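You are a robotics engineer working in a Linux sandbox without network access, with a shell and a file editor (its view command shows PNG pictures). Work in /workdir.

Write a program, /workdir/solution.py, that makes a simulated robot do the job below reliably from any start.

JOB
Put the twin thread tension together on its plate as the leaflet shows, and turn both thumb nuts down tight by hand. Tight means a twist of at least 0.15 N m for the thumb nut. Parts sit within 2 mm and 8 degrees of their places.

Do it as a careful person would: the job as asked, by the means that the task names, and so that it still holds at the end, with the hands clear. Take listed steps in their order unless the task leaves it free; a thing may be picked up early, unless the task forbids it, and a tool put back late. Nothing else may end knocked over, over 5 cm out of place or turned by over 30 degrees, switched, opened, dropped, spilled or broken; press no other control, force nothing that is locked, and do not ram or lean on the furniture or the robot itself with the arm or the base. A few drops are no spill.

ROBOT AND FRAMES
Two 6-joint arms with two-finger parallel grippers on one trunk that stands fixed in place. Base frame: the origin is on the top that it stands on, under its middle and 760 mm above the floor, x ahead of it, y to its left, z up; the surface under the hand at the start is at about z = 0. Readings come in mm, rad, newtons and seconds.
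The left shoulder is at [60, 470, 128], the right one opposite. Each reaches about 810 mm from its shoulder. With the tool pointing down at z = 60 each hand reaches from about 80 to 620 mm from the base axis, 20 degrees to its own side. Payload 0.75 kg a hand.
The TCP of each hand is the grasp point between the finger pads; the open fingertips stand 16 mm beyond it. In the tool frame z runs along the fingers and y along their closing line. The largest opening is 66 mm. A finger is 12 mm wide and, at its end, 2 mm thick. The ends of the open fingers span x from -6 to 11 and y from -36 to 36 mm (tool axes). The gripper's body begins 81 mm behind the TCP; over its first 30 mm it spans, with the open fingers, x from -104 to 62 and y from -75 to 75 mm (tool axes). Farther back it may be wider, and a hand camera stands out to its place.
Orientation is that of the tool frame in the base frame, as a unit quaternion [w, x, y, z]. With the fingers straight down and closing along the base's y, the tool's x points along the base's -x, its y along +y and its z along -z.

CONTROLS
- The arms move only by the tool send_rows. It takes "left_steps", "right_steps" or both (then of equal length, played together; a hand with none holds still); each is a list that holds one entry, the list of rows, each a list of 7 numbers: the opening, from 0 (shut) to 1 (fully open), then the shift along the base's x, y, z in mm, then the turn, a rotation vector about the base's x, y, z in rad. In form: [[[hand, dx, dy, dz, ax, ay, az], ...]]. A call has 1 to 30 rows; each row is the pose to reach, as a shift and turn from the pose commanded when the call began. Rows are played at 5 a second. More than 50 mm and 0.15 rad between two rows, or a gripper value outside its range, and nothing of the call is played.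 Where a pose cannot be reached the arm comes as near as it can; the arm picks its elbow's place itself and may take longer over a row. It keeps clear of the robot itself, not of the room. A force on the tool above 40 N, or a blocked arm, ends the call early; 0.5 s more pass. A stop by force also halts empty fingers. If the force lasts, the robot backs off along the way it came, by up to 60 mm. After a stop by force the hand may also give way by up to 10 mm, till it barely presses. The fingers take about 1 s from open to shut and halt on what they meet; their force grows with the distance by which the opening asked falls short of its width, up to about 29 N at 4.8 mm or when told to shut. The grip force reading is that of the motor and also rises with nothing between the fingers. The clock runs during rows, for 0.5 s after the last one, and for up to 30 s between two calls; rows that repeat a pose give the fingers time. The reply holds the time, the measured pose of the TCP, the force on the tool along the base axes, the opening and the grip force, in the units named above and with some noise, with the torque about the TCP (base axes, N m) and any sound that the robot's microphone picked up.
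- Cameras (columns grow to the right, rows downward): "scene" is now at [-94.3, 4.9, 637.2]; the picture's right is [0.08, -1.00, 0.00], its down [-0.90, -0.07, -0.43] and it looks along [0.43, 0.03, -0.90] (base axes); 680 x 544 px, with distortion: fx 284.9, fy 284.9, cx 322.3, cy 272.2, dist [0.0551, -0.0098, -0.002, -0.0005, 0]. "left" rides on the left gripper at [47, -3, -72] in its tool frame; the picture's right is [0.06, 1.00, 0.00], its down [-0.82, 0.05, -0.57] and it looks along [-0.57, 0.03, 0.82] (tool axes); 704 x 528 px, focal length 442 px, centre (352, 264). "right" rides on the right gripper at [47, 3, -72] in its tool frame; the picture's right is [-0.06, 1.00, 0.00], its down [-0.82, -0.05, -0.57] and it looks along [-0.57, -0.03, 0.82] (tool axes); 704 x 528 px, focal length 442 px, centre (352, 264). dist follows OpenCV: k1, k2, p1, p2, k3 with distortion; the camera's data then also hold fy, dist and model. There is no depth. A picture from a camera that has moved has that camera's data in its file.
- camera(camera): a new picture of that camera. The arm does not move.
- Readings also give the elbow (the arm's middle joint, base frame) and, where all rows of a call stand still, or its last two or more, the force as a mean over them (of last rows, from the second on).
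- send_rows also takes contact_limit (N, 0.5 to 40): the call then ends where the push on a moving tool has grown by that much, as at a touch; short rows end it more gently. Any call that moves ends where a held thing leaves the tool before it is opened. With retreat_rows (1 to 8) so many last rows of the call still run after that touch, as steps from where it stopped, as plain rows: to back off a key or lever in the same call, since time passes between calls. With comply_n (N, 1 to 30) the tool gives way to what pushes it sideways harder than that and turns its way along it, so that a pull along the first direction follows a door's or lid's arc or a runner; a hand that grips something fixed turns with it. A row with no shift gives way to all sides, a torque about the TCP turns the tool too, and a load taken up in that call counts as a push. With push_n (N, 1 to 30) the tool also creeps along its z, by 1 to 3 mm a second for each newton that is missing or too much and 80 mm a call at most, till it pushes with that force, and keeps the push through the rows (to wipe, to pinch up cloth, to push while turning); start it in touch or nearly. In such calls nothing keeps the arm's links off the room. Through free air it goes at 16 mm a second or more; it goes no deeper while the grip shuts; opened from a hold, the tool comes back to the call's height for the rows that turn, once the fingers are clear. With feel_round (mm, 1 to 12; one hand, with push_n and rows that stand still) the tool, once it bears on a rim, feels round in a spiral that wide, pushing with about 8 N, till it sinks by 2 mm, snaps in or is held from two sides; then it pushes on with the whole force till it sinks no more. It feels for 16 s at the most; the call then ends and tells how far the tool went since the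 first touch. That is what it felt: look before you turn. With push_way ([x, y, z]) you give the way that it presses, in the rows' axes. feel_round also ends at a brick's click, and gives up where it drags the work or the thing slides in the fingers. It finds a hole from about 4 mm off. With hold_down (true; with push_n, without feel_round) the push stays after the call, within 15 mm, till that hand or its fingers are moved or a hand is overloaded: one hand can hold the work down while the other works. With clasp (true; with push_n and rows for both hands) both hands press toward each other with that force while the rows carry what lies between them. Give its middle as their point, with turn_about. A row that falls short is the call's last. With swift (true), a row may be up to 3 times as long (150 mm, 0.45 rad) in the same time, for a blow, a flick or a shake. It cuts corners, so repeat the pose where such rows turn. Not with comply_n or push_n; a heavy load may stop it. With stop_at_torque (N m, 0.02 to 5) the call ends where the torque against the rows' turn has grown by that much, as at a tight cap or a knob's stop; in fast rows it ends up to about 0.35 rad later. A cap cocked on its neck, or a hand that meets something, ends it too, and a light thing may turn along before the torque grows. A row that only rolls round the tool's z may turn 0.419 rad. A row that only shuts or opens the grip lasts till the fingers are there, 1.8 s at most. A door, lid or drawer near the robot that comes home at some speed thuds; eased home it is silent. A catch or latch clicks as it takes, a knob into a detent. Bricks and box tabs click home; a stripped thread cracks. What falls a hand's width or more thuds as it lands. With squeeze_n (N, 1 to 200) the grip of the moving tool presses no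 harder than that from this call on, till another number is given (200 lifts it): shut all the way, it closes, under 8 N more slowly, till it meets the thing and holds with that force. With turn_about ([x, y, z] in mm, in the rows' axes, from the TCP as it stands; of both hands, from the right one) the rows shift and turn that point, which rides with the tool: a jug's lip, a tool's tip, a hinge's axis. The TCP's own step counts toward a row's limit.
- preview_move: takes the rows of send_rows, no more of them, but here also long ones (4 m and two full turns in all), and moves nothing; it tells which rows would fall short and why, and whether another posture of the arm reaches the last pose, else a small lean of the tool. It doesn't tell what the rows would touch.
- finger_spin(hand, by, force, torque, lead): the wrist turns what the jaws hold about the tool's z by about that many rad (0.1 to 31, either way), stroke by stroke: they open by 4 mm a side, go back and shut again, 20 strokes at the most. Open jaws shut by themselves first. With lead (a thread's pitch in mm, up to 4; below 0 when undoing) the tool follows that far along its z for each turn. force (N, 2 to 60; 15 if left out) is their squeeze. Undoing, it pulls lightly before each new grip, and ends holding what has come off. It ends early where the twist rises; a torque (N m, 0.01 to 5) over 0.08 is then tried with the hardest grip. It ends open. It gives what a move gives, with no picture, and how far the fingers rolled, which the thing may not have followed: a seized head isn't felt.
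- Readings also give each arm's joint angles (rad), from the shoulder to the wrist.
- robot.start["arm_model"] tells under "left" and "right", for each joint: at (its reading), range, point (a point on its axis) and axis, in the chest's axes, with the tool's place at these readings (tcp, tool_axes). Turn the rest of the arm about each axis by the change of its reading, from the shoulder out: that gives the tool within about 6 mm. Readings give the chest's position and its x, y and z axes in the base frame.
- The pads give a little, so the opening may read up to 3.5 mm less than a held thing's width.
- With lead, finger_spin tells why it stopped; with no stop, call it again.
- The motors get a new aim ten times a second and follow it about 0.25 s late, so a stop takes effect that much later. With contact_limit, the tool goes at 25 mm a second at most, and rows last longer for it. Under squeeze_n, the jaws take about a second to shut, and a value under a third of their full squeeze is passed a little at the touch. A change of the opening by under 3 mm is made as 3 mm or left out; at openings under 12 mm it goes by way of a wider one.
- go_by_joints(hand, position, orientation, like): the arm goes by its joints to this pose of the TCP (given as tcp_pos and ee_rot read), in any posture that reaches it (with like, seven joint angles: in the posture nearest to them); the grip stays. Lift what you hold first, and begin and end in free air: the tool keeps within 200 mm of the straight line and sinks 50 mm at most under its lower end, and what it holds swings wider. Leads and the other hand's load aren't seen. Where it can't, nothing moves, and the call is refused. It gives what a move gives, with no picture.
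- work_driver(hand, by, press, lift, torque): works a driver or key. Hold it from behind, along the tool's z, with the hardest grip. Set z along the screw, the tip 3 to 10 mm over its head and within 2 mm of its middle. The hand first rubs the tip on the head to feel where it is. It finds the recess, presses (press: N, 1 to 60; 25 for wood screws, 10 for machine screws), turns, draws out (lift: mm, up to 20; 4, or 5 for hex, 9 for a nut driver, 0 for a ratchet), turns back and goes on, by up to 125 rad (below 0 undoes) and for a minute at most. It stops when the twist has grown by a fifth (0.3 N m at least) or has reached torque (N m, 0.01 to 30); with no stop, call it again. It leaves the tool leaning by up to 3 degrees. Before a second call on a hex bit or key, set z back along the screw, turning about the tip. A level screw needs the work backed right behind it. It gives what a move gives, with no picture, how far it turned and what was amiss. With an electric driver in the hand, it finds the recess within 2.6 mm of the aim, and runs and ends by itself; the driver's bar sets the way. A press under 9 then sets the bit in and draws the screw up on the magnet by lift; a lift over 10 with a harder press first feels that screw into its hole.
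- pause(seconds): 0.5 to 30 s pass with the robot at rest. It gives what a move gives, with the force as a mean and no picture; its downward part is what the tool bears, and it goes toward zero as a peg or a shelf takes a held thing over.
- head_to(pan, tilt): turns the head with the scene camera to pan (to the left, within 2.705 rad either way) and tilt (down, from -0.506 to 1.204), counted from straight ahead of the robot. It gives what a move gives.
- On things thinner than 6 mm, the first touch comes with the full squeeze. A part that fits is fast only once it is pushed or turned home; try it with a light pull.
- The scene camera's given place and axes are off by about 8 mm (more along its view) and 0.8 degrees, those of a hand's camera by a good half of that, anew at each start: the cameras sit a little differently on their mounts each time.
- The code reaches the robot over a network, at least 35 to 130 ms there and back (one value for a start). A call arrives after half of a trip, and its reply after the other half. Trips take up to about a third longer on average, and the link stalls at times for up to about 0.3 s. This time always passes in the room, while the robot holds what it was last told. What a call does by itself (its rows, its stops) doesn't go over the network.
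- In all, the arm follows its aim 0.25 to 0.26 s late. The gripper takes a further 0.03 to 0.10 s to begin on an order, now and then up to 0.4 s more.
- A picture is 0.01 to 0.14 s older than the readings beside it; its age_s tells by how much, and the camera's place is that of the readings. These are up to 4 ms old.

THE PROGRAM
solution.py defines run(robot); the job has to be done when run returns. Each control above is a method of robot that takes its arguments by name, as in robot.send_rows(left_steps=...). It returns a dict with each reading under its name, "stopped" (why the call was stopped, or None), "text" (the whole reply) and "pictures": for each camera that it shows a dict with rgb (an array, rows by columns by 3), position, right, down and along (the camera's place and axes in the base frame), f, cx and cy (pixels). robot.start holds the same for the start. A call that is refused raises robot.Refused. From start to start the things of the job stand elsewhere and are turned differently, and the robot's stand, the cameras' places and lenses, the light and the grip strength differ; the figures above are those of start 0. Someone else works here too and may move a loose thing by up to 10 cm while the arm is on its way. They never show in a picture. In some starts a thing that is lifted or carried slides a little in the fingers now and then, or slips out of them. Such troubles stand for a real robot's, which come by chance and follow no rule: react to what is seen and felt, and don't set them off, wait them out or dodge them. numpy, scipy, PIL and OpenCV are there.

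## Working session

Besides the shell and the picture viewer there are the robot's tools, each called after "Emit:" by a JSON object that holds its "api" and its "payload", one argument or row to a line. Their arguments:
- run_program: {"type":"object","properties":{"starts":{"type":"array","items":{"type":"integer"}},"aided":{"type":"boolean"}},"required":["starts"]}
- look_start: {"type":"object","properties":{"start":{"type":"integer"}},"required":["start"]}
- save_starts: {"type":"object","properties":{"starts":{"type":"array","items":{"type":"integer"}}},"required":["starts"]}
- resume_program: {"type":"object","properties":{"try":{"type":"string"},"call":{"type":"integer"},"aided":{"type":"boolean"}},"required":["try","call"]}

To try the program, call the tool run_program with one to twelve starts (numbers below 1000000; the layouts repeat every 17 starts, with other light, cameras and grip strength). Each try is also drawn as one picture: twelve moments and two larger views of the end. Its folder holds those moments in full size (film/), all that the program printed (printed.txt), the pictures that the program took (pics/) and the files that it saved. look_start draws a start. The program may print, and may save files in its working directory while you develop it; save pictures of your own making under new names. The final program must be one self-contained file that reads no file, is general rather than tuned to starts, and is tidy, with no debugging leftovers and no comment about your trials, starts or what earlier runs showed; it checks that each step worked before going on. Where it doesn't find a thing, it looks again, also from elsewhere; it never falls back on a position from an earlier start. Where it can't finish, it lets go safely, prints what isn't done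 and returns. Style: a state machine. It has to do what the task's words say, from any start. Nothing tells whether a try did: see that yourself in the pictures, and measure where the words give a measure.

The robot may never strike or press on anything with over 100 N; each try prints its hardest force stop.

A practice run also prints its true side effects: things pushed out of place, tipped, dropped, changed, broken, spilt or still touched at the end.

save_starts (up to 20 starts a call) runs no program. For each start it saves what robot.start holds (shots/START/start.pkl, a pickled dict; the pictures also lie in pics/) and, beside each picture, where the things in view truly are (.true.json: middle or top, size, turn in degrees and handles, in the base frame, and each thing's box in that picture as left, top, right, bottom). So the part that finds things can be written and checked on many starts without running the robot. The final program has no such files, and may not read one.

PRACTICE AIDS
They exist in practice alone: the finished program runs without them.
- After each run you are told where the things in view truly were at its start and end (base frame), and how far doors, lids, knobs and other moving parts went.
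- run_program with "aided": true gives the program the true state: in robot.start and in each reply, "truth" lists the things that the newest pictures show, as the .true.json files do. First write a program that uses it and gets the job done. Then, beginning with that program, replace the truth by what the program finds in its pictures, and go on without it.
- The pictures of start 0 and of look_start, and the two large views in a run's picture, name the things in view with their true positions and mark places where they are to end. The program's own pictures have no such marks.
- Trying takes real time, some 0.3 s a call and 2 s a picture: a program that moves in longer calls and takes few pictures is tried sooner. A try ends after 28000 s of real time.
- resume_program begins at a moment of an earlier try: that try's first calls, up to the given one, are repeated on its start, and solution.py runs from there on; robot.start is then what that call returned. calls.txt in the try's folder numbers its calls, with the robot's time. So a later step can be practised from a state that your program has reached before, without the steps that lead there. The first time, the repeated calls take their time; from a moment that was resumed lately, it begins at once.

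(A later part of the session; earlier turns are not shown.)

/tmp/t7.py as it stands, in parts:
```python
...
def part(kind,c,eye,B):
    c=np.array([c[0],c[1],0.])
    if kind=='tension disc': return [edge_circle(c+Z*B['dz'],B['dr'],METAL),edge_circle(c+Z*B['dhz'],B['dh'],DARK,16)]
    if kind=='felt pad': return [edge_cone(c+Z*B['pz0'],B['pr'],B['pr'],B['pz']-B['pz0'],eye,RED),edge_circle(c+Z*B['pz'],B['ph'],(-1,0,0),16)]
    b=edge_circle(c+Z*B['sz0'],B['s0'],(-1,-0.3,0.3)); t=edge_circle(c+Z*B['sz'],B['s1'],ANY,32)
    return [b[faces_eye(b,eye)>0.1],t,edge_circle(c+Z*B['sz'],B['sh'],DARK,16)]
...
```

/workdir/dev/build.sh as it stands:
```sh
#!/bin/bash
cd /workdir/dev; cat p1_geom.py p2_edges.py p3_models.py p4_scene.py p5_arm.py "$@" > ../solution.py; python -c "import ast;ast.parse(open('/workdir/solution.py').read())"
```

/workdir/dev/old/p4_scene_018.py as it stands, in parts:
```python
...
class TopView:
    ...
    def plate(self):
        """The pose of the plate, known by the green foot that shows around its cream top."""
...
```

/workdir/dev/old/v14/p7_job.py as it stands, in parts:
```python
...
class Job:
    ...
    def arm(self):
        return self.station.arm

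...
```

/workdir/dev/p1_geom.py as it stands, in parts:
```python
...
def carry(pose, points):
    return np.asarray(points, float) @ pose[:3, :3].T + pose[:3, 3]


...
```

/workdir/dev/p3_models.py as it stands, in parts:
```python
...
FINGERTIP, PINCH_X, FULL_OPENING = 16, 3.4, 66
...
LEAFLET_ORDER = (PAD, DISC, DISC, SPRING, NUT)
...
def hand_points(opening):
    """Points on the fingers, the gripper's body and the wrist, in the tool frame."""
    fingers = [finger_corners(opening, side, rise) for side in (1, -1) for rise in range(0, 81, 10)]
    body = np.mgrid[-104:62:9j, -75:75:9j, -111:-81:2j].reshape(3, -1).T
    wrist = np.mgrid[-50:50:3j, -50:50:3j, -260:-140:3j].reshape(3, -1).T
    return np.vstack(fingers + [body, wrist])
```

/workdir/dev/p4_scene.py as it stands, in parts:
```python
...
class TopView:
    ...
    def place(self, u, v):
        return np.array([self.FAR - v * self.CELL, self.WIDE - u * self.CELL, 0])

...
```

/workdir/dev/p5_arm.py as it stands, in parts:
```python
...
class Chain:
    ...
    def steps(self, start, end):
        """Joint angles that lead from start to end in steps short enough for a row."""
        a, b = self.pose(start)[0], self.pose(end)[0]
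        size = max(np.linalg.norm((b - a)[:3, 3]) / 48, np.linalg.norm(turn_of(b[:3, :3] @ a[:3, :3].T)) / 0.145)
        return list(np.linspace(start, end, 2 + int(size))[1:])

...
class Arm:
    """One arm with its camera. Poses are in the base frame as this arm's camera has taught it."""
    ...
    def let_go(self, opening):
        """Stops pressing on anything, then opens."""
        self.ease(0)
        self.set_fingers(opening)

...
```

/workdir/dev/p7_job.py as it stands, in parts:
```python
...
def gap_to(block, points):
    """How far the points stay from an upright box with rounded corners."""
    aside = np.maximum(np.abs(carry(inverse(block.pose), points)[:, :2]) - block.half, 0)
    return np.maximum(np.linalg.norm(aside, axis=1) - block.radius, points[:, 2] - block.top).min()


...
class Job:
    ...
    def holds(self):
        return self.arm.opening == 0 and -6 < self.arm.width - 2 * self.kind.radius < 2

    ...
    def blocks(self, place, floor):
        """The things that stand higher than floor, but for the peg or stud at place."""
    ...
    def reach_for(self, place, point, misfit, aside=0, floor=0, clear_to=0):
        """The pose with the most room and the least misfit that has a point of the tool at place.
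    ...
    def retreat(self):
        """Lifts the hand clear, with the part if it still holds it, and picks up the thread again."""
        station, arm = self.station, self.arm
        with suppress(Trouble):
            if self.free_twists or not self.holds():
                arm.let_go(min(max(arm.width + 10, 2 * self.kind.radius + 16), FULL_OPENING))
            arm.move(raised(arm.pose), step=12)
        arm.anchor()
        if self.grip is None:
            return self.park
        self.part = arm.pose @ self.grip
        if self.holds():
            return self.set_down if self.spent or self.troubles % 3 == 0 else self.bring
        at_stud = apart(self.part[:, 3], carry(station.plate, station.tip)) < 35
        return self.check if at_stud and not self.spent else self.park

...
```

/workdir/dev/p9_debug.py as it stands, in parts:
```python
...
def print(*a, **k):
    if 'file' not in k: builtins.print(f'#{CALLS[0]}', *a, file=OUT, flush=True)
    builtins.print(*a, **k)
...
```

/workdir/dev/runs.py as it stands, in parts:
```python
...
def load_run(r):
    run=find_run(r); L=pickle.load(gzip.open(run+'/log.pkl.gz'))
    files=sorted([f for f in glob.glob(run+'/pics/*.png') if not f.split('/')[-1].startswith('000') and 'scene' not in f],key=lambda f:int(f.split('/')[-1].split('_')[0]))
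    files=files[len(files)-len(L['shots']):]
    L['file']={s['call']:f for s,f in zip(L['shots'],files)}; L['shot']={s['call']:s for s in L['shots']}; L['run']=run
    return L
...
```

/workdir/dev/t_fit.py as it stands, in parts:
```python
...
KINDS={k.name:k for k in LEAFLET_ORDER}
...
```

```bash
cd /workdir; rm dev/r_state.py; python - <<'E'
def sub(path, old, new):
    s=open(path).read(); assert s.count(old)==1,(path,old,s.count(old)); open(path,'w').write(s.replace(old,new))
P7='dev/p7_job.py'
sub(P7,'''        with suppress(Trouble):
            if self.free_twists or not self.holds():
                arm.let_go(min(max(arm.width + 10, 2 * self.kind.radius + 16), FULL_OPENING))
''','''        if self.free_twists or not self.holds():
            arm.let_go(min(max(arm.width + 10, 2 * self.kind.radius + 16), FULL_OPENING))
        with suppress(Trouble):
''')
E
cat > dev/t_reach.py <<'E'
"""offline: which poses reach_for picks for the recorded takes / looks (no preview)"""
import sys; sys.path.insert(0,'/workdir/dev')
from t_fit import *
exec(open('/workdir/dev/p7_job.py').read())
np.set_printoptions(precision=1,suppress=True,linewidth=200)
def unplain(v):
    if isinstance(v, list): return [unplain(x) for x in v]
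    if not isinstance(v, tuple): return v
    if v[0] == 'obj':
        o = object.__new__(globals()[v[1]]); vars(o).update({k: unplain(x) for k, x in v[2].items()}); return o
    if v[0] == 'kind': return KINDS[v[1]]
    if v[0] == 'named': return globals()[v[1]](*unplain(v[2]))
    if v[0] == 'arr': return np.array(v[1])
    return tuple(unplain(v[1]))
def job_at(s):
    j=object.__new__(Job); j.stations=unplain(s['stations']); vars(j).update({k:unplain(v) for k,v in s['rest'].items()})
    j.steps=[(k,st) for k in LEAFLET_ORDER for st in j.stations][-s['left']:]; j.kind,j.station=j.steps[0]; j.arm=j.station.arm
    return j
Arm.can_move=lambda *a:True
if __name__=='__main__':
  for r in sorted(glob.glob('/workdir/runs/'+sys.argv[1])):
    L=load_run(r.split('/')[-1]); out=[]
    for s in L['states']:
        if s['name']!='take': continue
        j=job_at(s); waist=j.kind.waist*Z; place=carry(j.part,waist); rb=place[2]-j.floor
        pinch=np.array([PINCH_X,0,FINGERTIP-np.clip(rb-4.5,2,6)]); t0=time.time()
        try: p=j.reach_for(place,pinch,partial(askew,j.part[:3,2]),floor=j.floor,clear_to=j.part[0,3]+30)
        except Unreachable: out.append(f'{j.kind.name[-3:]}{place[:2].round()} NONE'); continue
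        pts=carry(p,hand_points(2*j.kind.radius+16)); gap=min(gap_to(b,pts) for b in j.blocks(place,j.floor)); lf=np.min(max(j.station.plate[0,3]+75,j.part[0,3]+30)+0.49*pts[:,2]-pts[:,0])
        yaw=math.atan2(-p[0,1],p[1,1]); lean=math.asin(p[2,0]); o=place-j.arm.chain.shoulder
        if abs(lean)>0.01 or min(gap,lf)<12 or abs(yaw-math.atan2(o[1],o[0]))>1.0: out.append(f'{j.station.name[0]} {j.kind.name[-3:]}{place[:2].round()} y{yaw:.1f} l{lean:.2f} gap{gap:.0f} lf{lf:.0f}')
    print(r[-8:],'%.1fs'%(time.time()-t0),' | '.join(out))
E
python dev/t_reach.py '020_*'; python dev/t_reach.py '022_start3'
```

```text
_start23 0.5s r isc[ 126. -156.] y2.6 l0.00 gap24 lf131 | l nut[278. 150.] y-1.6 l0.00 gap12 lf4 | r nut[ 298. -335.] y1.6 l0.00 gap57 lf4
_start25 0.5s r pad[ 297. -343.] y1.7 l0.00 gap16 lf36 | l isc[309. 142.] y-2.0 l0.00 gap19 lf18 | r isc[ 294. -272.] y2.5 l0.00 gap21 lf31
_start26 0.5s l pad[193. 191.] y-2.2 l0.00 gap23 lf70 | r pad[  50. -189.] y2.7 l0.00 gap23 lf211 | l isc[185. 260.] y-2.1 l0.00 gap20 lf78 | l nut[ 27. 161.] y-0.5 l0.00 gap31 lf193 | r nut[ 258. -355.] y1.6 l0.00 gap57 lf17
_start27 0.5s l pad[177. 162.] y-2.4 l0.00 gap24 lf148 | l isc[181. 233.] y-2.3 l0.00 gap21 lf142 | l nut[326. 240.] y-1.6 l0.00 gap13 lf6
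_start32 0.5s r nut[ 263. -381.] y1.6 l0.00 gap44 lf24
_start33 0.5s l pad[214. 168.] y-2.1 l0.00 gap23 lf113 | r pad[ 205. -120.] y-0.2 l0.00 gap20 lf96 | l isc[283. 180.] y-2.3 l0.00 gap21 lf43 | l isc[203. 238.] y-2.1 l0.00 gap20 lf125
_start34 0.5s l pad[154. 244.] y-2.4 l0.00 gap23 lf111 | r isc[ 251. -119.] y2.7 l0.00 gap22 lf35 | l nut[129. 116.] y-2.4 l0.00 gap17 lf128
_start35 0.5s l pad[ 82. 136.] y-0.5 l0.00 gap16 lf153 | l nut[154.  29.] y-0.6 l0.00 gap6 lf69 | r nut[ 279. -246.] y2.7 l0.20 gap23 lf18
_start36 0.5s l pad[225. 129.] y-2.2 l0.00 gap24 lf84 | r pad[ 311. -335.] y1.5 l0.00 gap15 lf21 | l isc[216. 196.] y-2.1 l0.00 gap22 lf89 | l nut[72. 84.] y0.9 l0.20 gap22 lf171
_start37 0.5s l pad[214. 263.] y-2.4 l0.00 gap24 lf54 | r pad[ 294. -160.] y1.5 l0.00 gap15 lf6 | l isc[285. 260.] y-1.7 l0.00 gap20 lf7 | r isc[306. -90.] y1.6 l0.00 gap15 lf10 | r isc[237. -77.] y2.2 l0.00 gap24 lf36 | l ing[287. 330.] y-1.6 l0.00 gap21 lf10 | l nut[305.  90.] y-2.8 l0.00 gap7 lf-1
_start38 0.5s l pad[137. 239.] y-2.6 l0.00 gap23 lf189 | l nut[184.  81.] y-2.8 l0.00 gap22 lf138
_start39 0.5s l pad[264. 155.] y-2.5 l0.00 gap23 lf50 | r pad[ 327. -278.] y1.5 l0.00 gap14 lf6 | l isc[333. 142.] y-1.6 l0.00 gap15 lf8 | l ing[345. 211.] y-1.6 l0.00 gap18 lf8 | l nut[295. 307.] y-1.7 l0.00 gap36 lf24
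2_start3 0.5s l pad[214. 262.] y-2.4 l0.00 gap23 lf54 | l pad[224. 168.] y-1.4 l0.00 gap-1 lf36 | l pad[220. 168.] y-1.4 l0.00 gap3 lf40 | l pad[215. 167.] y-1.2 l0.00 gap4 lf35 | l pad[210. 165.] y-1.1 l0.00 gap5 lf30 | l pad[205. 162.] y-1.0 l0.00 gap5 lf27 | r pad[ 294. -161.] y1.5 l0.00 gap15 lf6 | r pad[276. -90.] y2.7 l0.20 gap12 lf21 | l isc[285. 259.] y-1.7 l0.00 gap20 lf7 | r isc[307. -90.] y1.6 l0.00 gap15 lf10 | r isc[239. -77.] y2.2 l0.00 gap24 lf34 | l ing[287. 329.] y-1.6 l0.00 gap21 lf9 | l ing[292. 329.] y-1.6 l0.00 gap20 lf10 | r ing[ 148. -149.] y2.7 l0.00 gap28 lf122 | l nut[308.  88.] y-1.6 l0.00 gap-0 lf2 | l nut[302.  86.] y0.0 l-0.20 gap2 lf-1 | l nut[302.  86.] y0.0 l-0.20 gap1 lf-1 | l nut[302.  86.] y0.0 l-0.20 gap1 lf-1 | l nut[302.  86.] y0.0 l-0.20 gap2 lf-1 | l nut[302.  85.] y0.0 l-0.20 gap1 lf-1 | l nut[302.  86.] y0.0 l-0.20 gap1 lf-1 | l nut[302.  86.] y0.0 l-0.20 gap2 lf-1 | l nut[302.  85.] y0.0 l-0.20 gap1 lf-1 | r nut[305.  88.] y-0.0 l-0.20 gap4 lf-2 | r nut[305.  87.] y-0.0 l-0.20 gap4 lf-2 | r nut[305.  87.] y-0.0 l-0.20 gap5 lf-2 | r nut[306.  87.] y-0.0 l-0.20 gap5 lf-2
```

```bash
cd /workdir; dev/build.sh p7_job.py p9_debug.py; grep -h REACH runs/020_start3[4-7]/trace.txt | awk '{print $(NF-2)}' | tr '\n' ' '
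```

```text
-2.38 1.23 -0.80 1.07 -0.86 0.91 -0.91 0.33 -1.37 -1.83 1.05 1.06 -1.21 0.68 -1.35 0.64 -1.36 2.23 -0.61 1.44 -1.35 -2.56 0.80 1.55 -2.17 1.39 -2.30 1.41 -2.10 0.54 -1.46 -0.07 -1.55 -1.54 0.48 0.30 -0.78 1.52 -1.65 1.60 -0.12 2.20 -1.60 1.40 -1.00 -1.60 1.23 1.23 
```

Emit:
{"api": "run_program", "payload": {
  "starts": [51,52,53,54,55,56,57,58,59,60,61,62]
}}

```text
start 51: the program crashed; ended at 526 s after 290 calls; force stops 0; side effects: none; picture: runs/023_start51/film.png
truly, at the start (base frame, mm): felt pad middle [163.0, 237.0, 24.0], turned -92.0 degrees; tension disc middle [165.0, 307.0, 24.0], turned -92.0 degrees; tension disc middle [233.0, 235.0, 24.0], turned -92.0 degrees; tension spring middle [235.0, 305.0, 33.0], turned -92.0 degrees; felt pad middle [263.0, -183.0, 24.0], turned -76.0 degrees; tension disc middle [178.0, -133.0, 24.0], turned -76.0 degrees; tension disc middle [246.0, -115.0, 24.0], turned -76.0 degrees; tension spring middle [195.0, -200.0, 33.0], turned -76.0 degrees; thumb nut middle [133.0, 111.0, 8.0], turned 0.0 degrees; thumb nut middle [153.0, -292.0, 8.0], turned 61.0 degrees; leaflet middle [457.0, 20.0, 133.0], turned -99.0 degrees; peg board middle [199.0, 271.0, 14.0], turned -92.0 degrees; peg board middle [220.0, -158.0, 14.0], turned -76.0 degrees
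truly, at the end (base frame, mm): felt pad middle [230.0, 66.0, 48.0], turned 46.0 degrees; tension disc middle [230.0, 66.0, 56.0], turned -43.0 degrees; tension disc middle [230.0, 66.0, 52.0], turned 5.0 degrees; tension spring middle [230.0, 66.0, 69.0], turned 2.0 degrees; felt pad middle [230.0, -6.0, 48.0], turned -166.0 degrees; tension disc middle [230.0, -6.0, 56.0], turned -129.0 degrees; tension disc middle [230.0, -6.0, 52.0], turned 133.0 degrees; tension spring middle [230.0, -5.0, 69.0], turned -95.0 degrees; thumb nut middle [133.0, 111.0, 8.0], turned 0.0 degrees; thumb nut middle [153.0, -292.0, 8.0], turned 61.0 degrees; peg board middle [199.0, 271.0, 14.0], turned -92.0 degrees; peg board middle [221.0, -157.0, 14.0], turned -75.0 degrees; large red heel lift middle [187.0, -630.0, 23.0], turned -90.0 degrees; leaflet middle [399.0, -640.0, 133.0], turned -90.0 degrees; large brown heel lift middle [185.0, -720.0, 23.0], turned -90.0 degrees; lift board middle [188.0, -720.0, 10.0], turned -90.0 degrees
cpu 162 calls 290
Traceback (most recent call last):
  File "solution.py", line 1373, in run
    try: _run(Spy(robot))
         ~~~~^^^^^^^^^^^^
  File "solution.py", line 1271, in run
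    Job(robot).run()
    ~~~~~~~~~~~~~~^^
  File "solution.py", line 857, in run
    state = state()
  File "solution.py", line 1365, in g
    return f(self)
  File "solution.py", line 1057, in search
    for place in self.likely_places():
                 ~~~~~~~~~~~~~~~~~~^^
  File "solution.py", line 1013, in likely_places
    return [place + station.shift for place in places] + in_front(self.part[:3, 3] * (1, 1, 0) + around)
                                                         ~~~~~~~~^^^^^^^^^^^^^^^^^^^^^^^^^^^^^^^^^^^^^^^
  File "solution.py", line 1003, in in_front
    and abs(place[1]) < 450 and gap_to(MAST, [place]) > 30]
                                ~~~~~~^^^^^^^^^^^^^^^
  File "solution.py", line 817, in gap_to
    return np.maximum(np.linalg.norm(aside, axis=1) - block.radius, points[:, 2] - block.top).min()
                                                                    ~~~~~~^^^^^^
TypeError: list indices must be integers or slices, not tuple

start 52: the program crashed; ended at 529 s after 288 calls; force stops 0; side effects: none; picture: runs/023_start52/film.png
truly, at the start (base frame, mm): felt pad middle [82.0, 133.0, 24.0], turned -119.0 degrees; tension disc middle [117.0, 194.0, 24.0], turned -119.0 degrees; tension disc middle [144.0, 99.0, 24.0], turned -119.0 degrees; tension spring middle [178.0, 160.0, 33.0], turned -119.0 degrees; felt pad middle [193.0, -280.0, 24.0], turned -97.0 degrees; tension disc middle [132.0, -202.0, 24.0], turned -97.0 degrees; tension disc middle [202.0, -211.0, 24.0], turned -97.0 degrees; tension spring middle [124.0, -272.0, 33.0], turned -97.0 degrees; thumb nut middle [154.0, 27.0, 8.0], turned -90.0 degrees; thumb nut middle [286.0, -247.0, 8.0], turned 2.0 degrees; leaflet middle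 [478.0, 22.0, 133.0], turned -81.0 degrees; peg board middle [163.0, -241.0, 14.0], turned -97.0 degrees; peg board middle [130.0, 146.0, 14.0], turned -119.0 degrees
truly, at the end (base frame, mm): felt pad middle [230.0, 16.0, 48.0], turned -94.0 degrees; tension disc middle [230.0, 16.0, 56.0], turned -42.0 degrees; tension disc middle [230.0, 16.0, 52.0], turned -42.0 degrees; tension spring middle [230.0, 16.0, 69.0], turned -92.0 degrees; felt pad middle [230.0, -56.0, 48.0], turned -135.0 degrees; tension disc middle [230.0, -56.0, 56.0], turned 135.0 degrees; tension disc middle [230.0, -56.0, 52.0], turned -135.0 degrees; tension spring middle [230.0, -55.0, 69.0], turned -180.0 degrees; thumb nut middle [154.0, 27.0, 8.0], turned -90.0 degrees; thumb nut middle [286.0, -247.0, 8.0], turned 2.0 degrees; peg board middle [163.0, -241.0, 14.0], turned -97.0 degrees; peg board middle [130.0, 146.0, 14.0], turned -119.0 degrees; large red heel lift middle [187.0, -680.0, 23.0], turned -90.0 degrees; leaflet middle [399.0, -690.0, 133.0], turned -90.0 degrees; lift board middle [188.0, -770.0, 10.0], turned -90.0 degrees
cpu 163 calls 288
Traceback (most recent call last):
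  File "solution.py", line 1373, in run
    try: _run(Spy(robot))
         ~~~~^^^^^^^^^^^^
  File "solution.py", line 1271, in run
    Job(robot).run()
    ~~~~~~~~~~~~~~^^
  File "solution.py", line 857, in run
    state = state()
  File "solution.py", line 1365, in g
    return f(self)
  File "solution.py", line 1057, in search
    for place in self.likely_places():
                 ~~~~~~~~~~~~~~~~~~^^
  File "solution.py", line 1013, in likely_places
    return [place + station.shift for place in places] + in_front(self.part[:3, 3] * (1, 1, 0) + around)
                                                         ~~~~~~~~^^^^^^^^^^^^^^^^^^^^^^^^^^^^^^^^^^^^^^^
  File "solution.py", line 1003, in in_front
    and abs(place[1]) < 450 and gap_to(MAST, [place]) > 30]
                                ~~~~~~^^^^^^^^^^^^^^^
  File "solution.py", line 817, in gap_to
    return np.maximum(np.linalg.norm(aside, axis=1) - block.radius, points[:, 2] - block.top).min()
                                                                    ~~~~~~^^^^^^
TypeError: list indices must be integers or slices, not tuple

start 53: the program crashed; ended at 521 s after 292 calls; force stops 0; side effects: none; picture: runs/023_start53/film.png
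truly, at the start (base frame, mm): felt pad middle [227.0, 137.0, 24.0], turned -84.0 degrees; tension disc middle [221.0, 207.0, 24.0], turned -84.0 degrees; tension disc middle [297.0, 144.0, 24.0], turned -84.0 degrees; tension spring middle [290.0, 213.0, 33.0], turned -84.0 degrees; felt pad middle [306.0, -341.0, 24.0], turned -99.0 degrees; tension disc middle [249.0, -260.0, 24.0], turned -99.0 degrees; tension disc middle [318.0, -272.0, 24.0], turned -99.0 degrees; tension spring middle [237.0, -329.0, 33.0], turned -99.0 degrees; thumb nut middle [77.0, 86.0, 8.0], turned 87.0 degrees; thumb nut middle [187.0, -410.0, 8.0], turned -47.0 degrees; leaflet middle [497.0, 4.0, 133.0], turned -80.0 degrees; peg board middle [278.0, -300.0, 14.0], turned -99.0 degrees; peg board middle [259.0, 175.0, 14.0], turned -84.0 degrees
truly, at the end (base frame, mm): felt pad middle [280.0, -34.0, 48.0], turned 43.0 degrees; tension disc middle [280.0, -34.0, 56.0], turned 42.0 degrees; tension disc middle [280.0, -34.0, 52.0], turned 12.0 degrees; tension spring middle [280.0, -34.0, 69.0], turned 2.0 degrees; felt pad middle [280.0, -106.0, 48.0], turned 170.0 degrees; tension disc middle [280.0, -106.0, 56.0], turned -135.0 degrees; tension disc middle [280.0, -106.0, 52.0], turned 168.0 degrees; tension spring middle [280.0, -106.0, 69.0], turned -123.0 degrees; thumb nut middle [77.0, 86.0, 8.0], turned 87.0 degrees; thumb nut middle [187.0, -410.0, 8.0], turned -47.0 degrees; peg board middle [278.0, -300.0, 14.0], turned -99.0 degrees; peg board middle [259.0, 175.0, 14.0], turned -84.0 degrees; leaflet middle [449.0, -740.0, 133.0], turned -90.0 degrees
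cpu 162 calls 292
Traceback (most recent call last):
  File "solution.py", line 1373, in run
    try: _run(Spy(robot))
         ~~~~^^^^^^^^^^^^
  File "solution.py", line 1271, in run
    Job(robot).run()
    ~~~~~~~~~~~~~~^^
  File "solution.py", line 857, in run
    state = state()
  File "solution.py", line 1365, in g
    return f(self)
  File "solution.py", line 1057, in search
    for place in self.likely_places():
                 ~~~~~~~~~~~~~~~~~~^^
  File "solution.py", line 1013, in likely_places
    return [place + station.shift for place in places] + in_front(self.part[:3, 3] * (1, 1, 0) + around)
                                                         ~~~~~~~~^^^^^^^^^^^^^^^^^^^^^^^^^^^^^^^^^^^^^^^
  File "solution.py", line 1003, in in_front
    and abs(place[1]) < 450 and gap_to(MAST, [place]) > 30]
                                ~~~~~~^^^^^^^^^^^^^^^
  File "solution.py", line 817, in gap_to
    return np.maximum(np.linalg.norm(aside, axis=1) - block.radius, points[:, 2] - block.top).min()
                                                                    ~~~~~~^^^^^^
TypeError: list indices must be integers or slices, not tuple

start 54: the program crashed; ended at 535 s after 288 calls; force stops 0; side effects: none; picture: runs/023_start54/film.png
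truly, at the start (base frame, mm): felt pad middle [216.0, 261.0, 24.0], turned -90.0 degrees; tension disc middle [216.0, 331.0, 24.0], turned -90.0 degrees; tension disc middle [286.0, 260.0, 24.0], turned -90.0 degrees; tension spring middle [286.0, 330.0, 33.0], turned -90.0 degrees; felt pad middle [287.0, -158.0, 24.0], turned -101.0 degrees; tension disc middle [232.0, -75.0, 24.0], turned -101.0 degrees; tension disc middle [301.0, -89.0, 24.0], turned -101.0 degrees; tension spring middle [218.0, -144.0, 33.0], turned -101.0 degrees; thumb nut middle [305.0, 90.0, 8.0], turned -7.0 degrees; thumb nut middle [142.0, -218.0, 8.0], turned 68.0 degrees; peg board middle [260.0, -117.0, 14.0], turned -101.0 degrees; leaflet middle [496.0, 93.0, 133.0], turned -96.0 degrees; peg board middle [251.0, 295.0, 14.0], turned -90.0 degrees
truly, at the end (base frame, mm): felt pad middle [230.0, 116.0, 48.0], turned 48.0 degrees; tension disc middle [230.0, 116.0, 56.0], turned -83.0 degrees; tension disc middle [230.0, 116.0, 52.0], turned 5.0 degrees; tension spring middle [230.0, 116.0, 69.0], turned 1.0 degrees; felt pad middle [230.0, 44.0, 48.0], turned 170.0 degrees; tension disc middle [230.0, 44.0, 56.0], turned 133.0 degrees; tension disc middle [230.0, 44.0, 52.0], turned 165.0 degrees; tension spring middle [230.0, 44.0, 69.0], turned 179.0 degrees; thumb nut middle [305.0, 90.0, 8.0], turned -7.0 degrees; thumb nut middle [142.0, -218.0, 8.0], turned 68.0 degrees; peg board middle [251.0, 295.0, 14.0], turned -90.0 degrees; large red heel lift middle [187.0, -580.0, 23.0], turned -90.0 degrees; leaflet middle [399.0, -590.0, 133.0], turned -90.0 degrees; peg board middle [261.0, -114.0, 14.0], turned -102.0 degrees; large brown heel lift middle [185.0, -670.0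, 23.0], turned -90.0 degrees; lift board middle [188.0, -670.0, 10.0], turned -90.0 degrees
cpu 159 calls 288
Traceback (most recent call last):
  File "solution.py", line 1373, in run
    try: _run(Spy(robot))
         ~~~~^^^^^^^^^^^^
  File "solution.py", line 1271, in run
    Job(robot).run()
    ~~~~~~~~~~~~~~^^
  File "solution.py", line 857, in run
    state = state()
  File "solution.py", line 1365, in g
    return f(self)
  File "solution.py", line 1057, in search
    for place in self.likely_places():
                 ~~~~~~~~~~~~~~~~~~^^
  File "solution.py", line 1013, in likely_places
    return [place + station.shift for place in places] + in_front(self.part[:3, 3] * (1, 1, 0) + around)
                                                         ~~~~~~~~^^^^^^^^^^^^^^^^^^^^^^^^^^^^^^^^^^^^^^^
  File "solution.py", line 1003, in in_front
    and abs(place[1]) < 450 and gap_to(MAST, [place]) > 30]
                                ~~~~~~^^^^^^^^^^^^^^^
  File "solution.py", line 817, in gap_to
    return np.maximum(np.linalg.norm(aside, axis=1) - block.radius, points[:, 2] - block.top).min()
                                                                    ~~~~~~^^^^^^
TypeError: list indices must be integers or slices, not tuple

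start 55: the program crashed; ended at 532 s after 287 calls; force stops 0; side effects: none; picture: runs/023_start55/film.png
truly, at the start (base frame, mm): felt pad middle [138.0, 235.0, 24.0], turned -98.0 degrees; tension disc middle [148.0, 304.0, 24.0], turned -98.0 degrees; tension disc middle [207.0, 225.0, 24.0], turned -98.0 degrees; tension spring middle [217.0, 294.0, 33.0], turned -98.0 degrees; felt pad middle [205.0, -195.0, 24.0], turned -129.0 degrees; tension disc middle [195.0, -97.0, 24.0], turned -129.0 degrees; tension disc middle [249.0, -141.0, 24.0], turned -129.0 degrees; tension spring middle [151.0, -152.0, 33.0], turned -129.0 degrees; thumb nut middle [183.0, 79.0, 8.0], turned -88.0 degrees; thumb nut middle [248.0, -397.0, 8.0], turned -97.0 degrees; leaflet middle [537.0, -21.0, 133.0], turned -77.0 degrees; peg board middle [200.0, -146.0, 14.0], turned -129.0 degrees; peg board middle [178.0, 265.0, 14.0], turned -98.0 degrees
truly, at the end (base frame, mm): felt pad middle [280.0, 66.0, 48.0], turned -42.0 degrees; tension disc middle [280.0, 66.0, 56.0], turned -41.0 degrees; tension disc middle [280.0, 66.0, 52.0], turned -41.0 degrees; tension spring middle [280.0, 66.0, 69.0], turned -84.0 degrees; felt pad middle [280.0, -6.0, 48.0], turned -137.0 degrees; tension disc middle [280.0, -6.0, 56.0], turned 135.0 degrees; tension disc middle [280.0, -6.0, 52.0], turned -137.0 degrees; tension spring middle [280.0, -6.0, 69.0], turned 140.0 degrees; thumb nut middle [183.0, 79.0, 8.0], turned -88.0 degrees; thumb nut middle [248.0, -397.0, 8.0], turned -97.0 degrees; peg board middle [178.0, 265.0, 14.0], turned -98.0 degrees; peg board middle [200.0, -146.0, 14.0], turned -129.0 degrees; large red heel lift middle [237.0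, -630.0, 23.0], turned -90.0 degrees; leaflet middle [449.0, -640.0, 133.0], turned -90.0 degrees; large brown heel lift middle [235.0, -720.0, 23.0], turned -90.0 degrees; lift board middle [238.0, -720.0, 10.0], turned -90.0 degrees
cpu 159 calls 287
Traceback (most recent call last):
  File "solution.py", line 1373, in run
    try: _run(Spy(robot))
         ~~~~^^^^^^^^^^^^
  File "solution.py", line 1271, in run
    Job(robot).run()
    ~~~~~~~~~~~~~~^^
  File "solution.py", line 857, in run
    state = state()
  File "solution.py", line 1365, in g
    return f(self)
  File "solution.py", line 1057, in search
    for place in self.likely_places():
                 ~~~~~~~~~~~~~~~~~~^^
  File "solution.py", line 1013, in likely_places
    return [place + station.shift for place in places] + in_front(self.part[:3, 3] * (1, 1, 0) + around)
                                                         ~~~~~~~~^^^^^^^^^^^^^^^^^^^^^^^^^^^^^^^^^^^^^^^
  File "solution.py", line 1003, in in_front
    and abs(place[1]) < 450 and gap_to(MAST, [place]) > 30]
                                ~~~~~~^^^^^^^^^^^^^^^
  File "solution.py", line 817, in gap_to
    return np.maximum(np.linalg.norm(aside, axis=1) - block.radius, points[:, 2] - block.top).min()
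                                                                    ~~~~~~^^^^^^
TypeError: list indices must be integers or slices, not tuple

start 56: the program crashed; ended at 540 s after 294 calls; force stops 0; side effects: none; picture: runs/023_start56/film.png
truly, at the start (base frame, mm): felt pad middle [268.0, 154.0, 24.0], turned -102.0 degrees; tension disc middle [283.0, 222.0, 24.0], turned -102.0 degrees; tension disc middle [336.0, 139.0, 24.0], turned -102.0 degrees; tension spring middle [351.0, 207.0, 33.0], turned -102.0 degrees; felt pad middle [332.0, -276.0, 24.0], turned -80.0 degrees; tension disc middle [250.0, -219.0, 24.0], turned -80.0 degrees; tension disc middle [319.0, -207.0, 24.0], turned -80.0 degrees; tension spring middle [263.0, -288.0, 33.0], turned -80.0 degrees; thumb nut middle [301.0, 305.0, 8.0], turned 85.0 degrees; thumb nut middle [93.0, -340.0, 8.0], turned 176.0 degrees; peg board middle [310.0, 180.0, 14.0], turned -102.0 degrees; leaflet middle [525.0, 36.0, 133.0], turned -94.0 degrees; peg board middle [291.0, -247.0, 14.0], turned -80.0 degrees
truly, at the end (base frame, mm): felt pad middle [280.0, -34.0, 48.0], turned 43.0 degrees; tension disc middle [280.0, -34.0, 56.0], turned -1.0 degrees; tension disc middle [280.0, -34.0, 52.0], turned -11.0 degrees; tension spring middle [280.0, -34.0, 69.0], turned -13.0 degrees; felt pad middle [280.0, -106.0, 48.0], turned -165.0 degrees; tension disc middle [280.0, -106.0, 56.0], turned -134.0 degrees; tension disc middle [280.0, -106.0, 52.0], turned -165.0 degrees; tension spring middle [279.0, -106.0, 69.0], turned -88.0 degrees; thumb nut middle [301.0, 305.0, 8.0], turned 85.0 degrees; thumb nut middle [93.0, -340.0, 8.0], turned 176.0 degrees; peg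 board middle [291.0, -247.0, 14.0], turned -80.0 degrees; peg board middle [310.0, 180.0, 14.0], turned -102.0 degrees; large red heel lift middle [237.0, -730.0, 23.0], turned -90.0 degrees; leaflet middle [449.0, -740.0, 133.0], turned -90.0 degrees
cpu 164 calls 294
Traceback (most recent call last):
  File "solution.py", line 1373, in run
    try: _run(Spy(robot))
         ~~~~^^^^^^^^^^^^
  File "solution.py", line 1271, in run
    Job(robot).run()
    ~~~~~~~~~~~~~~^^
  File "solution.py", line 857, in run
    state = state()
  File "solution.py", line 1365, in g
    return f(self)
  File "solution.py", line 1057, in search
    for place in self.likely_places():
                 ~~~~~~~~~~~~~~~~~~^^
  File "solution.py", line 1013, in likely_places
    return [place + station.shift for place in places] + in_front(self.part[:3, 3] * (1, 1, 0) + around)
                                                         ~~~~~~~~^^^^^^^^^^^^^^^^^^^^^^^^^^^^^^^^^^^^^^^
  File "solution.py", line 1003, in in_front
    and abs(place[1]) < 450 and gap_to(MAST, [place]) > 30]
                                ~~~~~~^^^^^^^^^^^^^^^
  File "solution.py", line 817, in gap_to
    return np.maximum(np.linalg.norm(aside, axis=1) - block.radius, points[:, 2] - block.top).min()
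                                                                    ~~~~~~^^^^^^
TypeError: list indices must be integers or slices, not tuple

start 57: the program crashed; ended at 523 s after 291 calls; force stops 0; side effects: none; picture: runs/023_start57/film.png
truly, at the start (base frame, mm): felt pad middle [92.0, 172.0, 24.0], turned -81.0 degrees; tension disc middle [81.0, 241.0, 24.0], turned -81.0 degrees; tension disc middle [162.0, 183.0, 24.0], turned -81.0 degrees; tension spring middle [150.0, 252.0, 33.0], turned -81.0 degrees; felt pad middle [218.0, -216.0, 24.0], turned -81.0 degrees; tension disc middle [138.0, -158.0, 24.0], turned -81.0 degrees; tension disc middle [207.0, -147.0, 24.0], turned -81.0 degrees; tension spring middle [149.0, -227.0, 33.0], turned -81.0 degrees; thumb nut middle [288.0, 151.0, 8.0], turned -94.0 degrees; thumb nut middle [305.0, -343.0, 8.0], turned 73.0 degrees; leaflet middle [451.0, -21.0, 133.0], turned -97.0 degrees; peg board middle [178.0, -187.0, 14.0], turned -81.0 degrees; peg board middle [121.0, 212.0, 14.0], turned -81.0 degrees
truly, at the end (base frame, mm): felt pad middle [230.0, 66.0, 48.0], turned 45.0 degrees; tension disc middle [230.0, 66.0, 56.0], turned 44.0 degrees; tension disc middle [230.0, 66.0, 52.0], turned -45.0 degrees; tension spring middle [231.0, 66.0, 69.0], turned -4.0 degrees; felt pad middle [230.0, -6.0, 48.0], turned -143.0 degrees; tension disc middle [230.0, -6.0, 56.0], turned 134.0 degrees; tension disc middle [230.0, -6.0, 52.0], turned -143.0 degrees; tension spring middle [230.0, -6.0, 69.0], turned -179.0 degrees; thumb nut middle [288.0, 151.0, 8.0], turned -94.0 degrees; thumb nut middle [305.0, -343.0, 8.0], turned 73.0 degrees; peg board middle [178.0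, -187.0, 14.0], turned -81.0 degrees; peg board middle [121.0, 212.0, 14.0], turned -81.0 degrees; large red heel lift middle [187.0, -630.0, 23.0], turned -90.0 degrees; leaflet middle [399.0, -640.0, 133.0], turned -90.0 degrees; large brown heel lift middle [185.0, -720.0, 23.0], turned -90.0 degrees; lift board middle [188.0, -720.0, 10.0], turned -90.0 degrees
cpu 166 calls 291
Traceback (most recent call last):
  File "solution.py", line 1373, in run
    try: _run(Spy(robot))
         ~~~~^^^^^^^^^^^^
  File "solution.py", line 1271, in run
    Job(robot).run()
    ~~~~~~~~~~~~~~^^
  File "solution.py", line 857, in run
    state = state()
  File "solution.py", line 1365, in g
    return f(self)
  File "solution.py", line 1057, in search
    for place in self.likely_places():
                 ~~~~~~~~~~~~~~~~~~^^
  File "solution.py", line 1013, in likely_places
    return [place + station.shift for place in places] + in_front(self.part[:3, 3] * (1, 1, 0) + around)
                                                         ~~~~~~~~^^^^^^^^^^^^^^^^^^^^^^^^^^^^^^^^^^^^^^^
  File "solution.py", line 1003, in in_front
    and abs(place[1]) < 450 and gap_to(MAST, [place]) > 30]
                                ~~~~~~^^^^^^^^^^^^^^^
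  File "solution.py", line 817, in gap_to
    return np.maximum(np.linalg.norm(aside, axis=1) - block.radius, points[:, 2] - block.top).min()
                                                                    ~~~~~~^^^^^^
TypeError: list indices must be integers or slices, not tuple

start 58: the program crashed; ended at 550 s after 313 calls; force stops 0; side effects: none; picture: runs/023_start58/film.png
truly, at the start (base frame, mm): felt pad middle [155.0, 216.0, 24.0], turned -85.0 degrees; tension disc middle [149.0, 286.0, 24.0], turned -85.0 degrees; tension disc middle [225.0, 222.0, 24.0], turned -85.0 degrees; tension spring middle [219.0, 291.0, 33.0], turned -85.0 degrees; felt pad middle [262.0, -271.0, 24.0], turned -113.0 degrees; tension disc middle [225.0, -179.0, 24.0], turned -113.0 degrees; tension disc middle [289.0, -206.0, 24.0], turned -113.0 degrees; tension spring middle [198.0, -244.0, 33.0], turned -113.0 degrees; thumb nut middle [30.0, 294.0, 8.0], turned 90.0 degrees; thumb nut middle [89.0, -217.0, 8.0], turned -49.0 degrees; leaflet middle [479.0, 141.0, 133.0], turned -84.0 degrees; peg board middle [243.0, -225.0, 14.0], turned -113.0 degrees; peg board middle [187.0, 254.0, 14.0], turned -85.0 degrees
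truly, at the end (base frame, mm): felt pad middle [229.0, 66.0, 48.0], turned 41.0 degrees; tension disc middle [230.0, 66.0, 56.0], turned 31.0 degrees; tension disc middle [229.0, 66.0, 52.0], turned -4.0 degrees; tension spring middle [231.0, 66.0, 69.0], turned 2.0 degrees; felt pad middle [230.0, -6.0, 48.0], turned 165.0 degrees; tension disc middle [230.0, -6.0, 56.0], turned 135.0 degrees; tension disc middle [230.0, -6.0, 52.0], turned 164.0 degrees; tension spring middle [230.0, -6.0, 69.0], turned -176.0 degrees; thumb nut middle [30.0, 294.0, 8.0], turned 90.0 degrees; thumb nut middle [89.0, -217.0, 8.0], turned -49.0 degrees; peg board middle [187.0, 254.0, 14.0], turned -85.0 degrees; peg board middle [243.0, -225.0, 14.0], turned -112.0 degrees; large red heel lift middle [187.0, -630.0, 23.0], turned -90.0 degrees; leaflet middle [399.0, -640.0, 133.0], turned -90.0 degrees; leaflet middle [479.0, 141.0, 133.0], turned -84.0 degrees; large brown heel lift middle [185.0, -720.0, 23.0], turned -90.0 degrees
cpu 176 calls 313
Traceback (most recent call last):
  File "solution.py", line 1373, in run
    try: _run(Spy(robot))
         ~~~~^^^^^^^^^^^^
  File "solution.py", line 1271, in run
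    Job(robot).run()
    ~~~~~~~~~~~~~~^^
  File "solution.py", line 857, in run
    state = state()
  File "solution.py", line 1365, in g
    return f(self)
  File "solution.py", line 1057, in search
    for place in self.likely_places():
                 ~~~~~~~~~~~~~~~~~~^^
  File "solution.py", line 1013, in likely_places
    return [place + station.shift for place in places] + in_front(self.part[:3, 3] * (1, 1, 0) + around)
                                                         ~~~~~~~~^^^^^^^^^^^^^^^^^^^^^^^^^^^^^^^^^^^^^^^
  File "solution.py", line 1003, in in_front
    and abs(place[1]) < 450 and gap_to(MAST, [place]) > 30]
                                ~~~~~~^^^^^^^^^^^^^^^
  File "solution.py", line 817, in gap_to
    return np.maximum(np.linalg.norm(aside, axis=1) - block.radius, points[:, 2] - block.top).min()
                                                                    ~~~~~~^^^^^^
TypeError: list indices must be integers or slices, not tuple

start 59: the program crashed; ended at 536 s after 290 calls; force stops 0; side effects: none; picture: runs/023_start59/film.png
truly, at the start (base frame, mm): felt pad middle [235.0, 109.0, 24.0], turned -73.0 degrees; tension disc middle [215.0, 176.0, 24.0], turned -73.0 degrees; tension disc middle [302.0, 130.0, 24.0], turned -73.0 degrees; tension spring middle [282.0, 197.0, 33.0], turned -73.0 degrees; felt pad middle [295.0, -336.0, 24.0], turned -86.0 degrees; tension disc middle [220.0, -271.0, 24.0], turned -86.0 degrees; tension disc middle [290.0, -266.0, 24.0], turned -86.0 degrees; tension spring middle [225.0, -340.0, 33.0], turned -86.0 degrees; thumb nut middle [220.0, 267.0, 8.0], turned 21.0 degrees; thumb nut middle [50.0, -341.0, 8.0], turned 36.0 degrees; leaflet middle [475.0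, -107.0, 133.0], turned -84.0 degrees; peg board middle [257.0, -303.0, 14.0], turned -86.0 degrees; peg board middle [259.0, 153.0, 14.0], turned -73.0 degrees
truly, at the end (base frame, mm): felt pad middle [280.0, -34.0, 48.0], turned 40.0 degrees; tension disc middle [280.0, -34.0, 56.0], turned 35.0 degrees; tension disc middle [280.0, -34.0, 52.0], turned 40.0 degrees; tension spring middle [280.0, -34.0, 69.0], turned -7.0 degrees; felt pad middle [280.0, -106.0, 48.0], turned 179.0 degrees; tension disc middle [280.0, -106.0, 56.0], turned -131.0 degrees; tension disc middle [280.0, -106.0, 52.0], turned 134.0 degrees; tension spring middle [280.0, -106.0, 69.0], turned -91.0 degrees; thumb nut middle [220.0, 267.0, 8.0], turned 21.0 degrees; thumb nut middle [50.0, -341.0, 8.0], turned 36.0 degrees; peg board middle [257.0, -303.0, 14.0], turned -86.0 degrees; peg board middle [258.0, 153.0, 14.0], turned -73.0 degrees; leaflet middle [475.0, -107.0, 133.0], turned -84.0 degrees; leaflet middle [449.0, -740.0, 133.0], turned -90.0 degrees
cpu 172 calls 290
Traceback (most recent call last):
  File "solution.py", line 1373, in run
    try: _run(Spy(robot))
         ~~~~^^^^^^^^^^^^
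  File "solution.py", line 1271, in run
    Job(robot).run()
    ~~~~~~~~~~~~~~^^
  File "solution.py", line 857, in run
    state = state()
  File "solution.py", line 1365, in g
    return f(self)
  File "solution.py", line 1057, in search
    for place in self.likely_places():
                 ~~~~~~~~~~~~~~~~~~^^
  File "solution.py", line 1013, in likely_places
    return [place + station.shift for place in places] + in_front(self.part[:3, 3] * (1, 1, 0) + around)
                                                         ~~~~~~~~^^^^^^^^^^^^^^^^^^^^^^^^^^^^^^^^^^^^^^^
  File "solution.py", line 1003, in in_front
    and abs(place[1]) < 450 and gap_to(MAST, [place]) > 30]
                                ~~~~~~^^^^^^^^^^^^^^^
  File "solution.py", line 817, in gap_to
    return np.maximum(np.linalg.norm(aside, axis=1) - block.radius, points[:, 2] - block.top).min()
                                                                    ~~~~~~^^^^^^
TypeError: list indices must be integers or slices, not tuple

start 60: the program crashed; ended at 518 s after 287 calls; force stops 0; side effects: none; picture: runs/023_start60/film.png
truly, at the start (base frame, mm): felt pad middle [199.0, 189.0, 24.0], turned -81.0 degrees; tension disc middle [188.0, 258.0, 24.0], turned -81.0 degrees; tension disc middle [269.0, 201.0, 24.0], turned -81.0 degrees; tension spring middle [257.0, 270.0, 33.0], turned -81.0 degrees; felt pad middle [203.0, -235.0, 24.0], turned -90.0 degrees; tension disc middle [133.0, -165.0, 24.0], turned -90.0 degrees; tension disc middle [203.0, -165.0, 24.0], turned -90.0 degrees; tension spring middle [133.0, -235.0, 33.0], turned -90.0 degrees; thumb nut middle [30.0, 159.0, 8.0], turned 148.0 degrees; thumb nut middle [258.0, -358.0, 8.0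], turned 68.0 degrees; leaflet middle [462.0, 31.0, 133.0], turned -84.0 degrees; peg board middle [228.0, 230.0, 14.0], turned -81.0 degrees; peg board middle [168.0, -200.0, 14.0], turned -90.0 degrees
truly, at the end (base frame, mm): felt pad middle [230.0, 16.0, 48.0], turned 46.0 degrees; tension disc middle [230.0, 16.0, 56.0], turned 41.0 degrees; tension disc middle [230.0, 16.0, 52.0], turned 11.0 degrees; tension spring middle [230.0, 16.0, 69.0], turned 12.0 degrees; felt pad middle [230.0, -56.0, 48.0], turned -139.0 degrees; tension disc middle [230.0, -57.0, 56.0], turned 139.0 degrees; tension disc middle [230.0, -57.0, 52.0], turned -131.0 degrees; tension spring middle [231.0, -56.0, 69.0], turned -170.0 degrees; thumb nut middle [30.0, 159.0, 8.0], turned 148.0 degrees; thumb nut middle [258.0, -358.0, 8.0], turned 68.0 degrees; peg board middle [229.0, 229.0, 14.0], turned -81.0 degrees; peg board middle [168.0, -200.0, 14.0], turned -90.0 degrees; leaflet middle [399.0, -690.0, 133.0], turned -90.0 degrees; leaflet middle [462.0, 31.0, 133.0], turned -84.0 degrees; lift board middle [188.0, -770.0, 10.0], turned -90.0 degrees
cpu 160 calls 287
Traceback (most recent call last):
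  File "solution.py", line 1373, in run
    try: _run(Spy(robot))
         ~~~~^^^^^^^^^^^^
  File "solution.py", line 1271, in run
    Job(robot).run()
    ~~~~~~~~~~~~~~^^
  File "solution.py", line 857, in run
    state = state()
  File "solution.py", line 1365, in g
    return f(self)
  File "solution.py", line 1057, in search
    for place in self.likely_places():
                 ~~~~~~~~~~~~~~~~~~^^
  File "solution.py", line 1013, in likely_places
    return [place + station.shift for place in places] + in_front(self.part[:3, 3] * (1, 1, 0) + around)
                                                         ~~~~~~~~^^^^^^^^^^^^^^^^^^^^^^^^^^^^^^^^^^^^^^^
  File "solution.py", line 1003, in in_front
    and abs(place[1]) < 450 and gap_to(MAST, [place]) > 30]
                                ~~~~~~^^^^^^^^^^^^^^^
  File "solution.py", line 817, in gap_to
    return np.maximum(np.linalg.norm(aside, axis=1) - block.radius, points[:, 2] - block.top).min()
                                                                    ~~~~~~^^^^^^
TypeError: list indices must be integers or slices, not tuple

start 61: the program crashed; ended at 517 s after 284 calls; force stops 0; side effects: none; picture: runs/023_start61/film.png
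truly, at the start (base frame, mm): felt pad middle [173.0, 158.0, 24.0], turned -93.0 degrees; tension disc middle [176.0, 228.0, 24.0], turned -93.0 degrees; tension disc middle [243.0, 155.0, 24.0], turned -93.0 degrees; tension spring middle [246.0, 225.0, 33.0], turned -93.0 degrees; felt pad middle [288.0, -284.0, 24.0], turned -73.0 degrees; tension disc middle [200.0, -237.0, 24.0], turned -73.0 degrees; tension disc middle [267.0, -217.0, 24.0], turned -73.0 degrees; tension spring middle [221.0, -304.0, 33.0], turned -73.0 degrees; thumb nut middle [322.0, 235.0, 8.0], turned -177.0 degrees; thumb nut middle [195.0, -374.0, 8.0], turned -173.0 degrees; leaflet middle [499.0, -140.0, 133.0], turned -103.0 degrees; peg board middle [209.0, 191.0, 14.0], turned -93.0 degrees; peg board middle [244.0, -260.0, 14.0], turned -73.0 degrees
truly, at the end (base frame, mm): felt pad middle [280.0, 16.0, 48.0], turned 45.0 degrees; tension disc middle [281.0, 16.0, 56.0], turned 43.0 degrees; tension disc middle [281.0, 16.0, 52.0], turned -45.0 degrees; tension spring middle [280.0, 15.0, 69.0], turned -37.0 degrees; felt pad middle [280.0, -56.0, 48.0], turned -144.0 degrees; tension disc middle [280.0, -56.0, 56.0], turned -133.0 degrees; tension disc middle [280.0, -56.0, 52.0], turned -134.0 degrees; tension spring middle [280.0, -56.0, 69.0], turned -95.0 degrees; thumb nut middle [322.0, 235.0, 8.0], turned -177.0 degrees; thumb nut middle [195.0, -374.0, 8.0], turned -173.0 degrees; peg board middle [244.0, -260.0, 14.0], turned -73.0 degrees; peg board middle [210.0, 191.0, 14.0], turned -92.0 degrees; large red heel lift middle [237.0, -680.0, 23.0], turned -90.0 degrees; leaflet middle [499.0, -140.0, 133.0], turned -103.0 degrees; leaflet middle [449.0,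 -690.0, 133.0], turned -90.0 degrees; lift board middle [238.0, -770.0, 10.0], turned -90.0 degrees
cpu 163 calls 284
Traceback (most recent call last):
  File "solution.py", line 1373, in run
    try: _run(Spy(robot))
         ~~~~^^^^^^^^^^^^
  File "solution.py", line 1271, in run
    Job(robot).run()
    ~~~~~~~~~~~~~~^^
  File "solution.py", line 857, in run
    state = state()
  File "solution.py", line 1365, in g
    return f(self)
  File "solution.py", line 1057, in search
    for place in self.likely_places():
                 ~~~~~~~~~~~~~~~~~~^^
  File "solution.py", line 1013, in likely_places
    return [place + station.shift for place in places] + in_front(self.part[:3, 3] * (1, 1, 0) + around)
                                                         ~~~~~~~~^^^^^^^^^^^^^^^^^^^^^^^^^^^^^^^^^^^^^^^
  File "solution.py", line 1003, in in_front
    and abs(place[1]) < 450 and gap_to(MAST, [place]) > 30]
                                ~~~~~~^^^^^^^^^^^^^^^
  File "solution.py", line 817, in gap_to
    return np.maximum(np.linalg.norm(aside, axis=1) - block.radius, points[:, 2] - block.top).min()
                                                                    ~~~~~~^^^^^^
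TypeError: list indices must be integers or slices, not tuple

start 62: the program crashed; ended at 523 s after 286 calls; force stops 0; side effects: none; picture: runs/023_start62/film.png
truly, at the start (base frame, mm): felt pad middle [123.0, 106.0, 24.0], turned -114.0 degrees; tension disc middle [152.0, 170.0, 24.0], turned -114.0 degrees; tension disc middle [187.0, 77.0, 24.0], turned -114.0 degrees; tension spring middle [216.0, 141.0, 33.0], turned -114.0 degrees; felt pad middle [225.0, -279.0, 24.0], turned -76.0 degrees; tension disc middle [140.0, -229.0, 24.0], turned -76.0 degrees; tension disc middle [208.0, -212.0, 24.0], turned -76.0 degrees; tension spring middle [157.0, -296.0, 33.0], turned -76.0 degrees; thumb nut middle [147.0, 299.0, 8.0], turned -74.0 degrees; thumb nut middle [310.0, -380.0, 8.0], turned -96.0 degrees; leaflet middle [537.0, -117.0, 133.0], turned -78.0 degrees; peg board middle [183.0, -254.0, 14.0], turned -76.0 degrees; peg board middle [169.0, 124.0, 14.0], turned -114.0 degrees
truly, at the end (base frame, mm): felt pad middle [280.0, -35.0, 48.0], turned -46.0 degrees; tension disc middle [280.0, -34.0, 56.0], turned -39.0 degrees; tension disc middle [280.0, -34.0, 52.0], turned -39.0 degrees; tension spring middle [280.0, -34.0, 69.0], turned -36.0 degrees; felt pad middle [280.0, -106.0, 48.0], turned -141.0 degrees; tension disc middle [280.0, -106.0, 56.0], turned 136.0 degrees; tension disc middle [280.0, -106.0, 52.0], turned -135.0 degrees; tension spring middle [280.0, -106.0, 69.0], turned -130.0 degrees; thumb nut middle [147.0, 299.0, 8.0], turned -74.0 degrees; thumb nut middle [310.0, -380.0, 8.0], turned -96.0 degrees; peg board middle [183.0, -254.0, 14.0], turned -76.0 degrees; peg board middle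 [169.0, 123.0, 14.0], turned -114.0 degrees; large red heel lift middle [237.0, -730.0, 23.0], turned -90.0 degrees; leaflet middle [537.0, -117.0, 133.0], turned -78.0 degrees; leaflet middle [449.0, -740.0, 133.0], turned -90.0 degrees
cpu 162 calls 286
Traceback (most recent call last):
  File "solution.py", line 1373, in run
    try: _run(Spy(robot))
         ~~~~^^^^^^^^^^^^
  File "solution.py", line 1271, in run
    Job(robot).run()
    ~~~~~~~~~~~~~~^^
  File "solution.py", line 857, in run
    state = state()
  File "solution.py", line 1365, in g
    return f(self)
  File "solution.py", line 1057, in search
    for place in self.likely_places():
                 ~~~~~~~~~~~~~~~~~~^^
  File "solution.py", line 1013, in likely_places
    return [place + station.shift for place in places] + in_front(self.part[:3, 3] * (1, 1, 0) + around)
                                                         ~~~~~~~~^^^^^^^^^^^^^^^^^^^^^^^^^^^^^^^^^^^^^^^
  File "solution.py", line 1003, in in_front
    and abs(place[1]) < 450 and gap_to(MAST, [place]) > 30]
                                ~~~~~~^^^^^^^^^^^^^^^
  File "solution.py", line 817, in gap_to
    return np.maximum(np.linalg.norm(aside, axis=1) - block.radius, points[:, 2] - block.top).min()
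                                                                    ~~~~~~^^^^^^
TypeError: list indices must be integers or slices, not tuple
```

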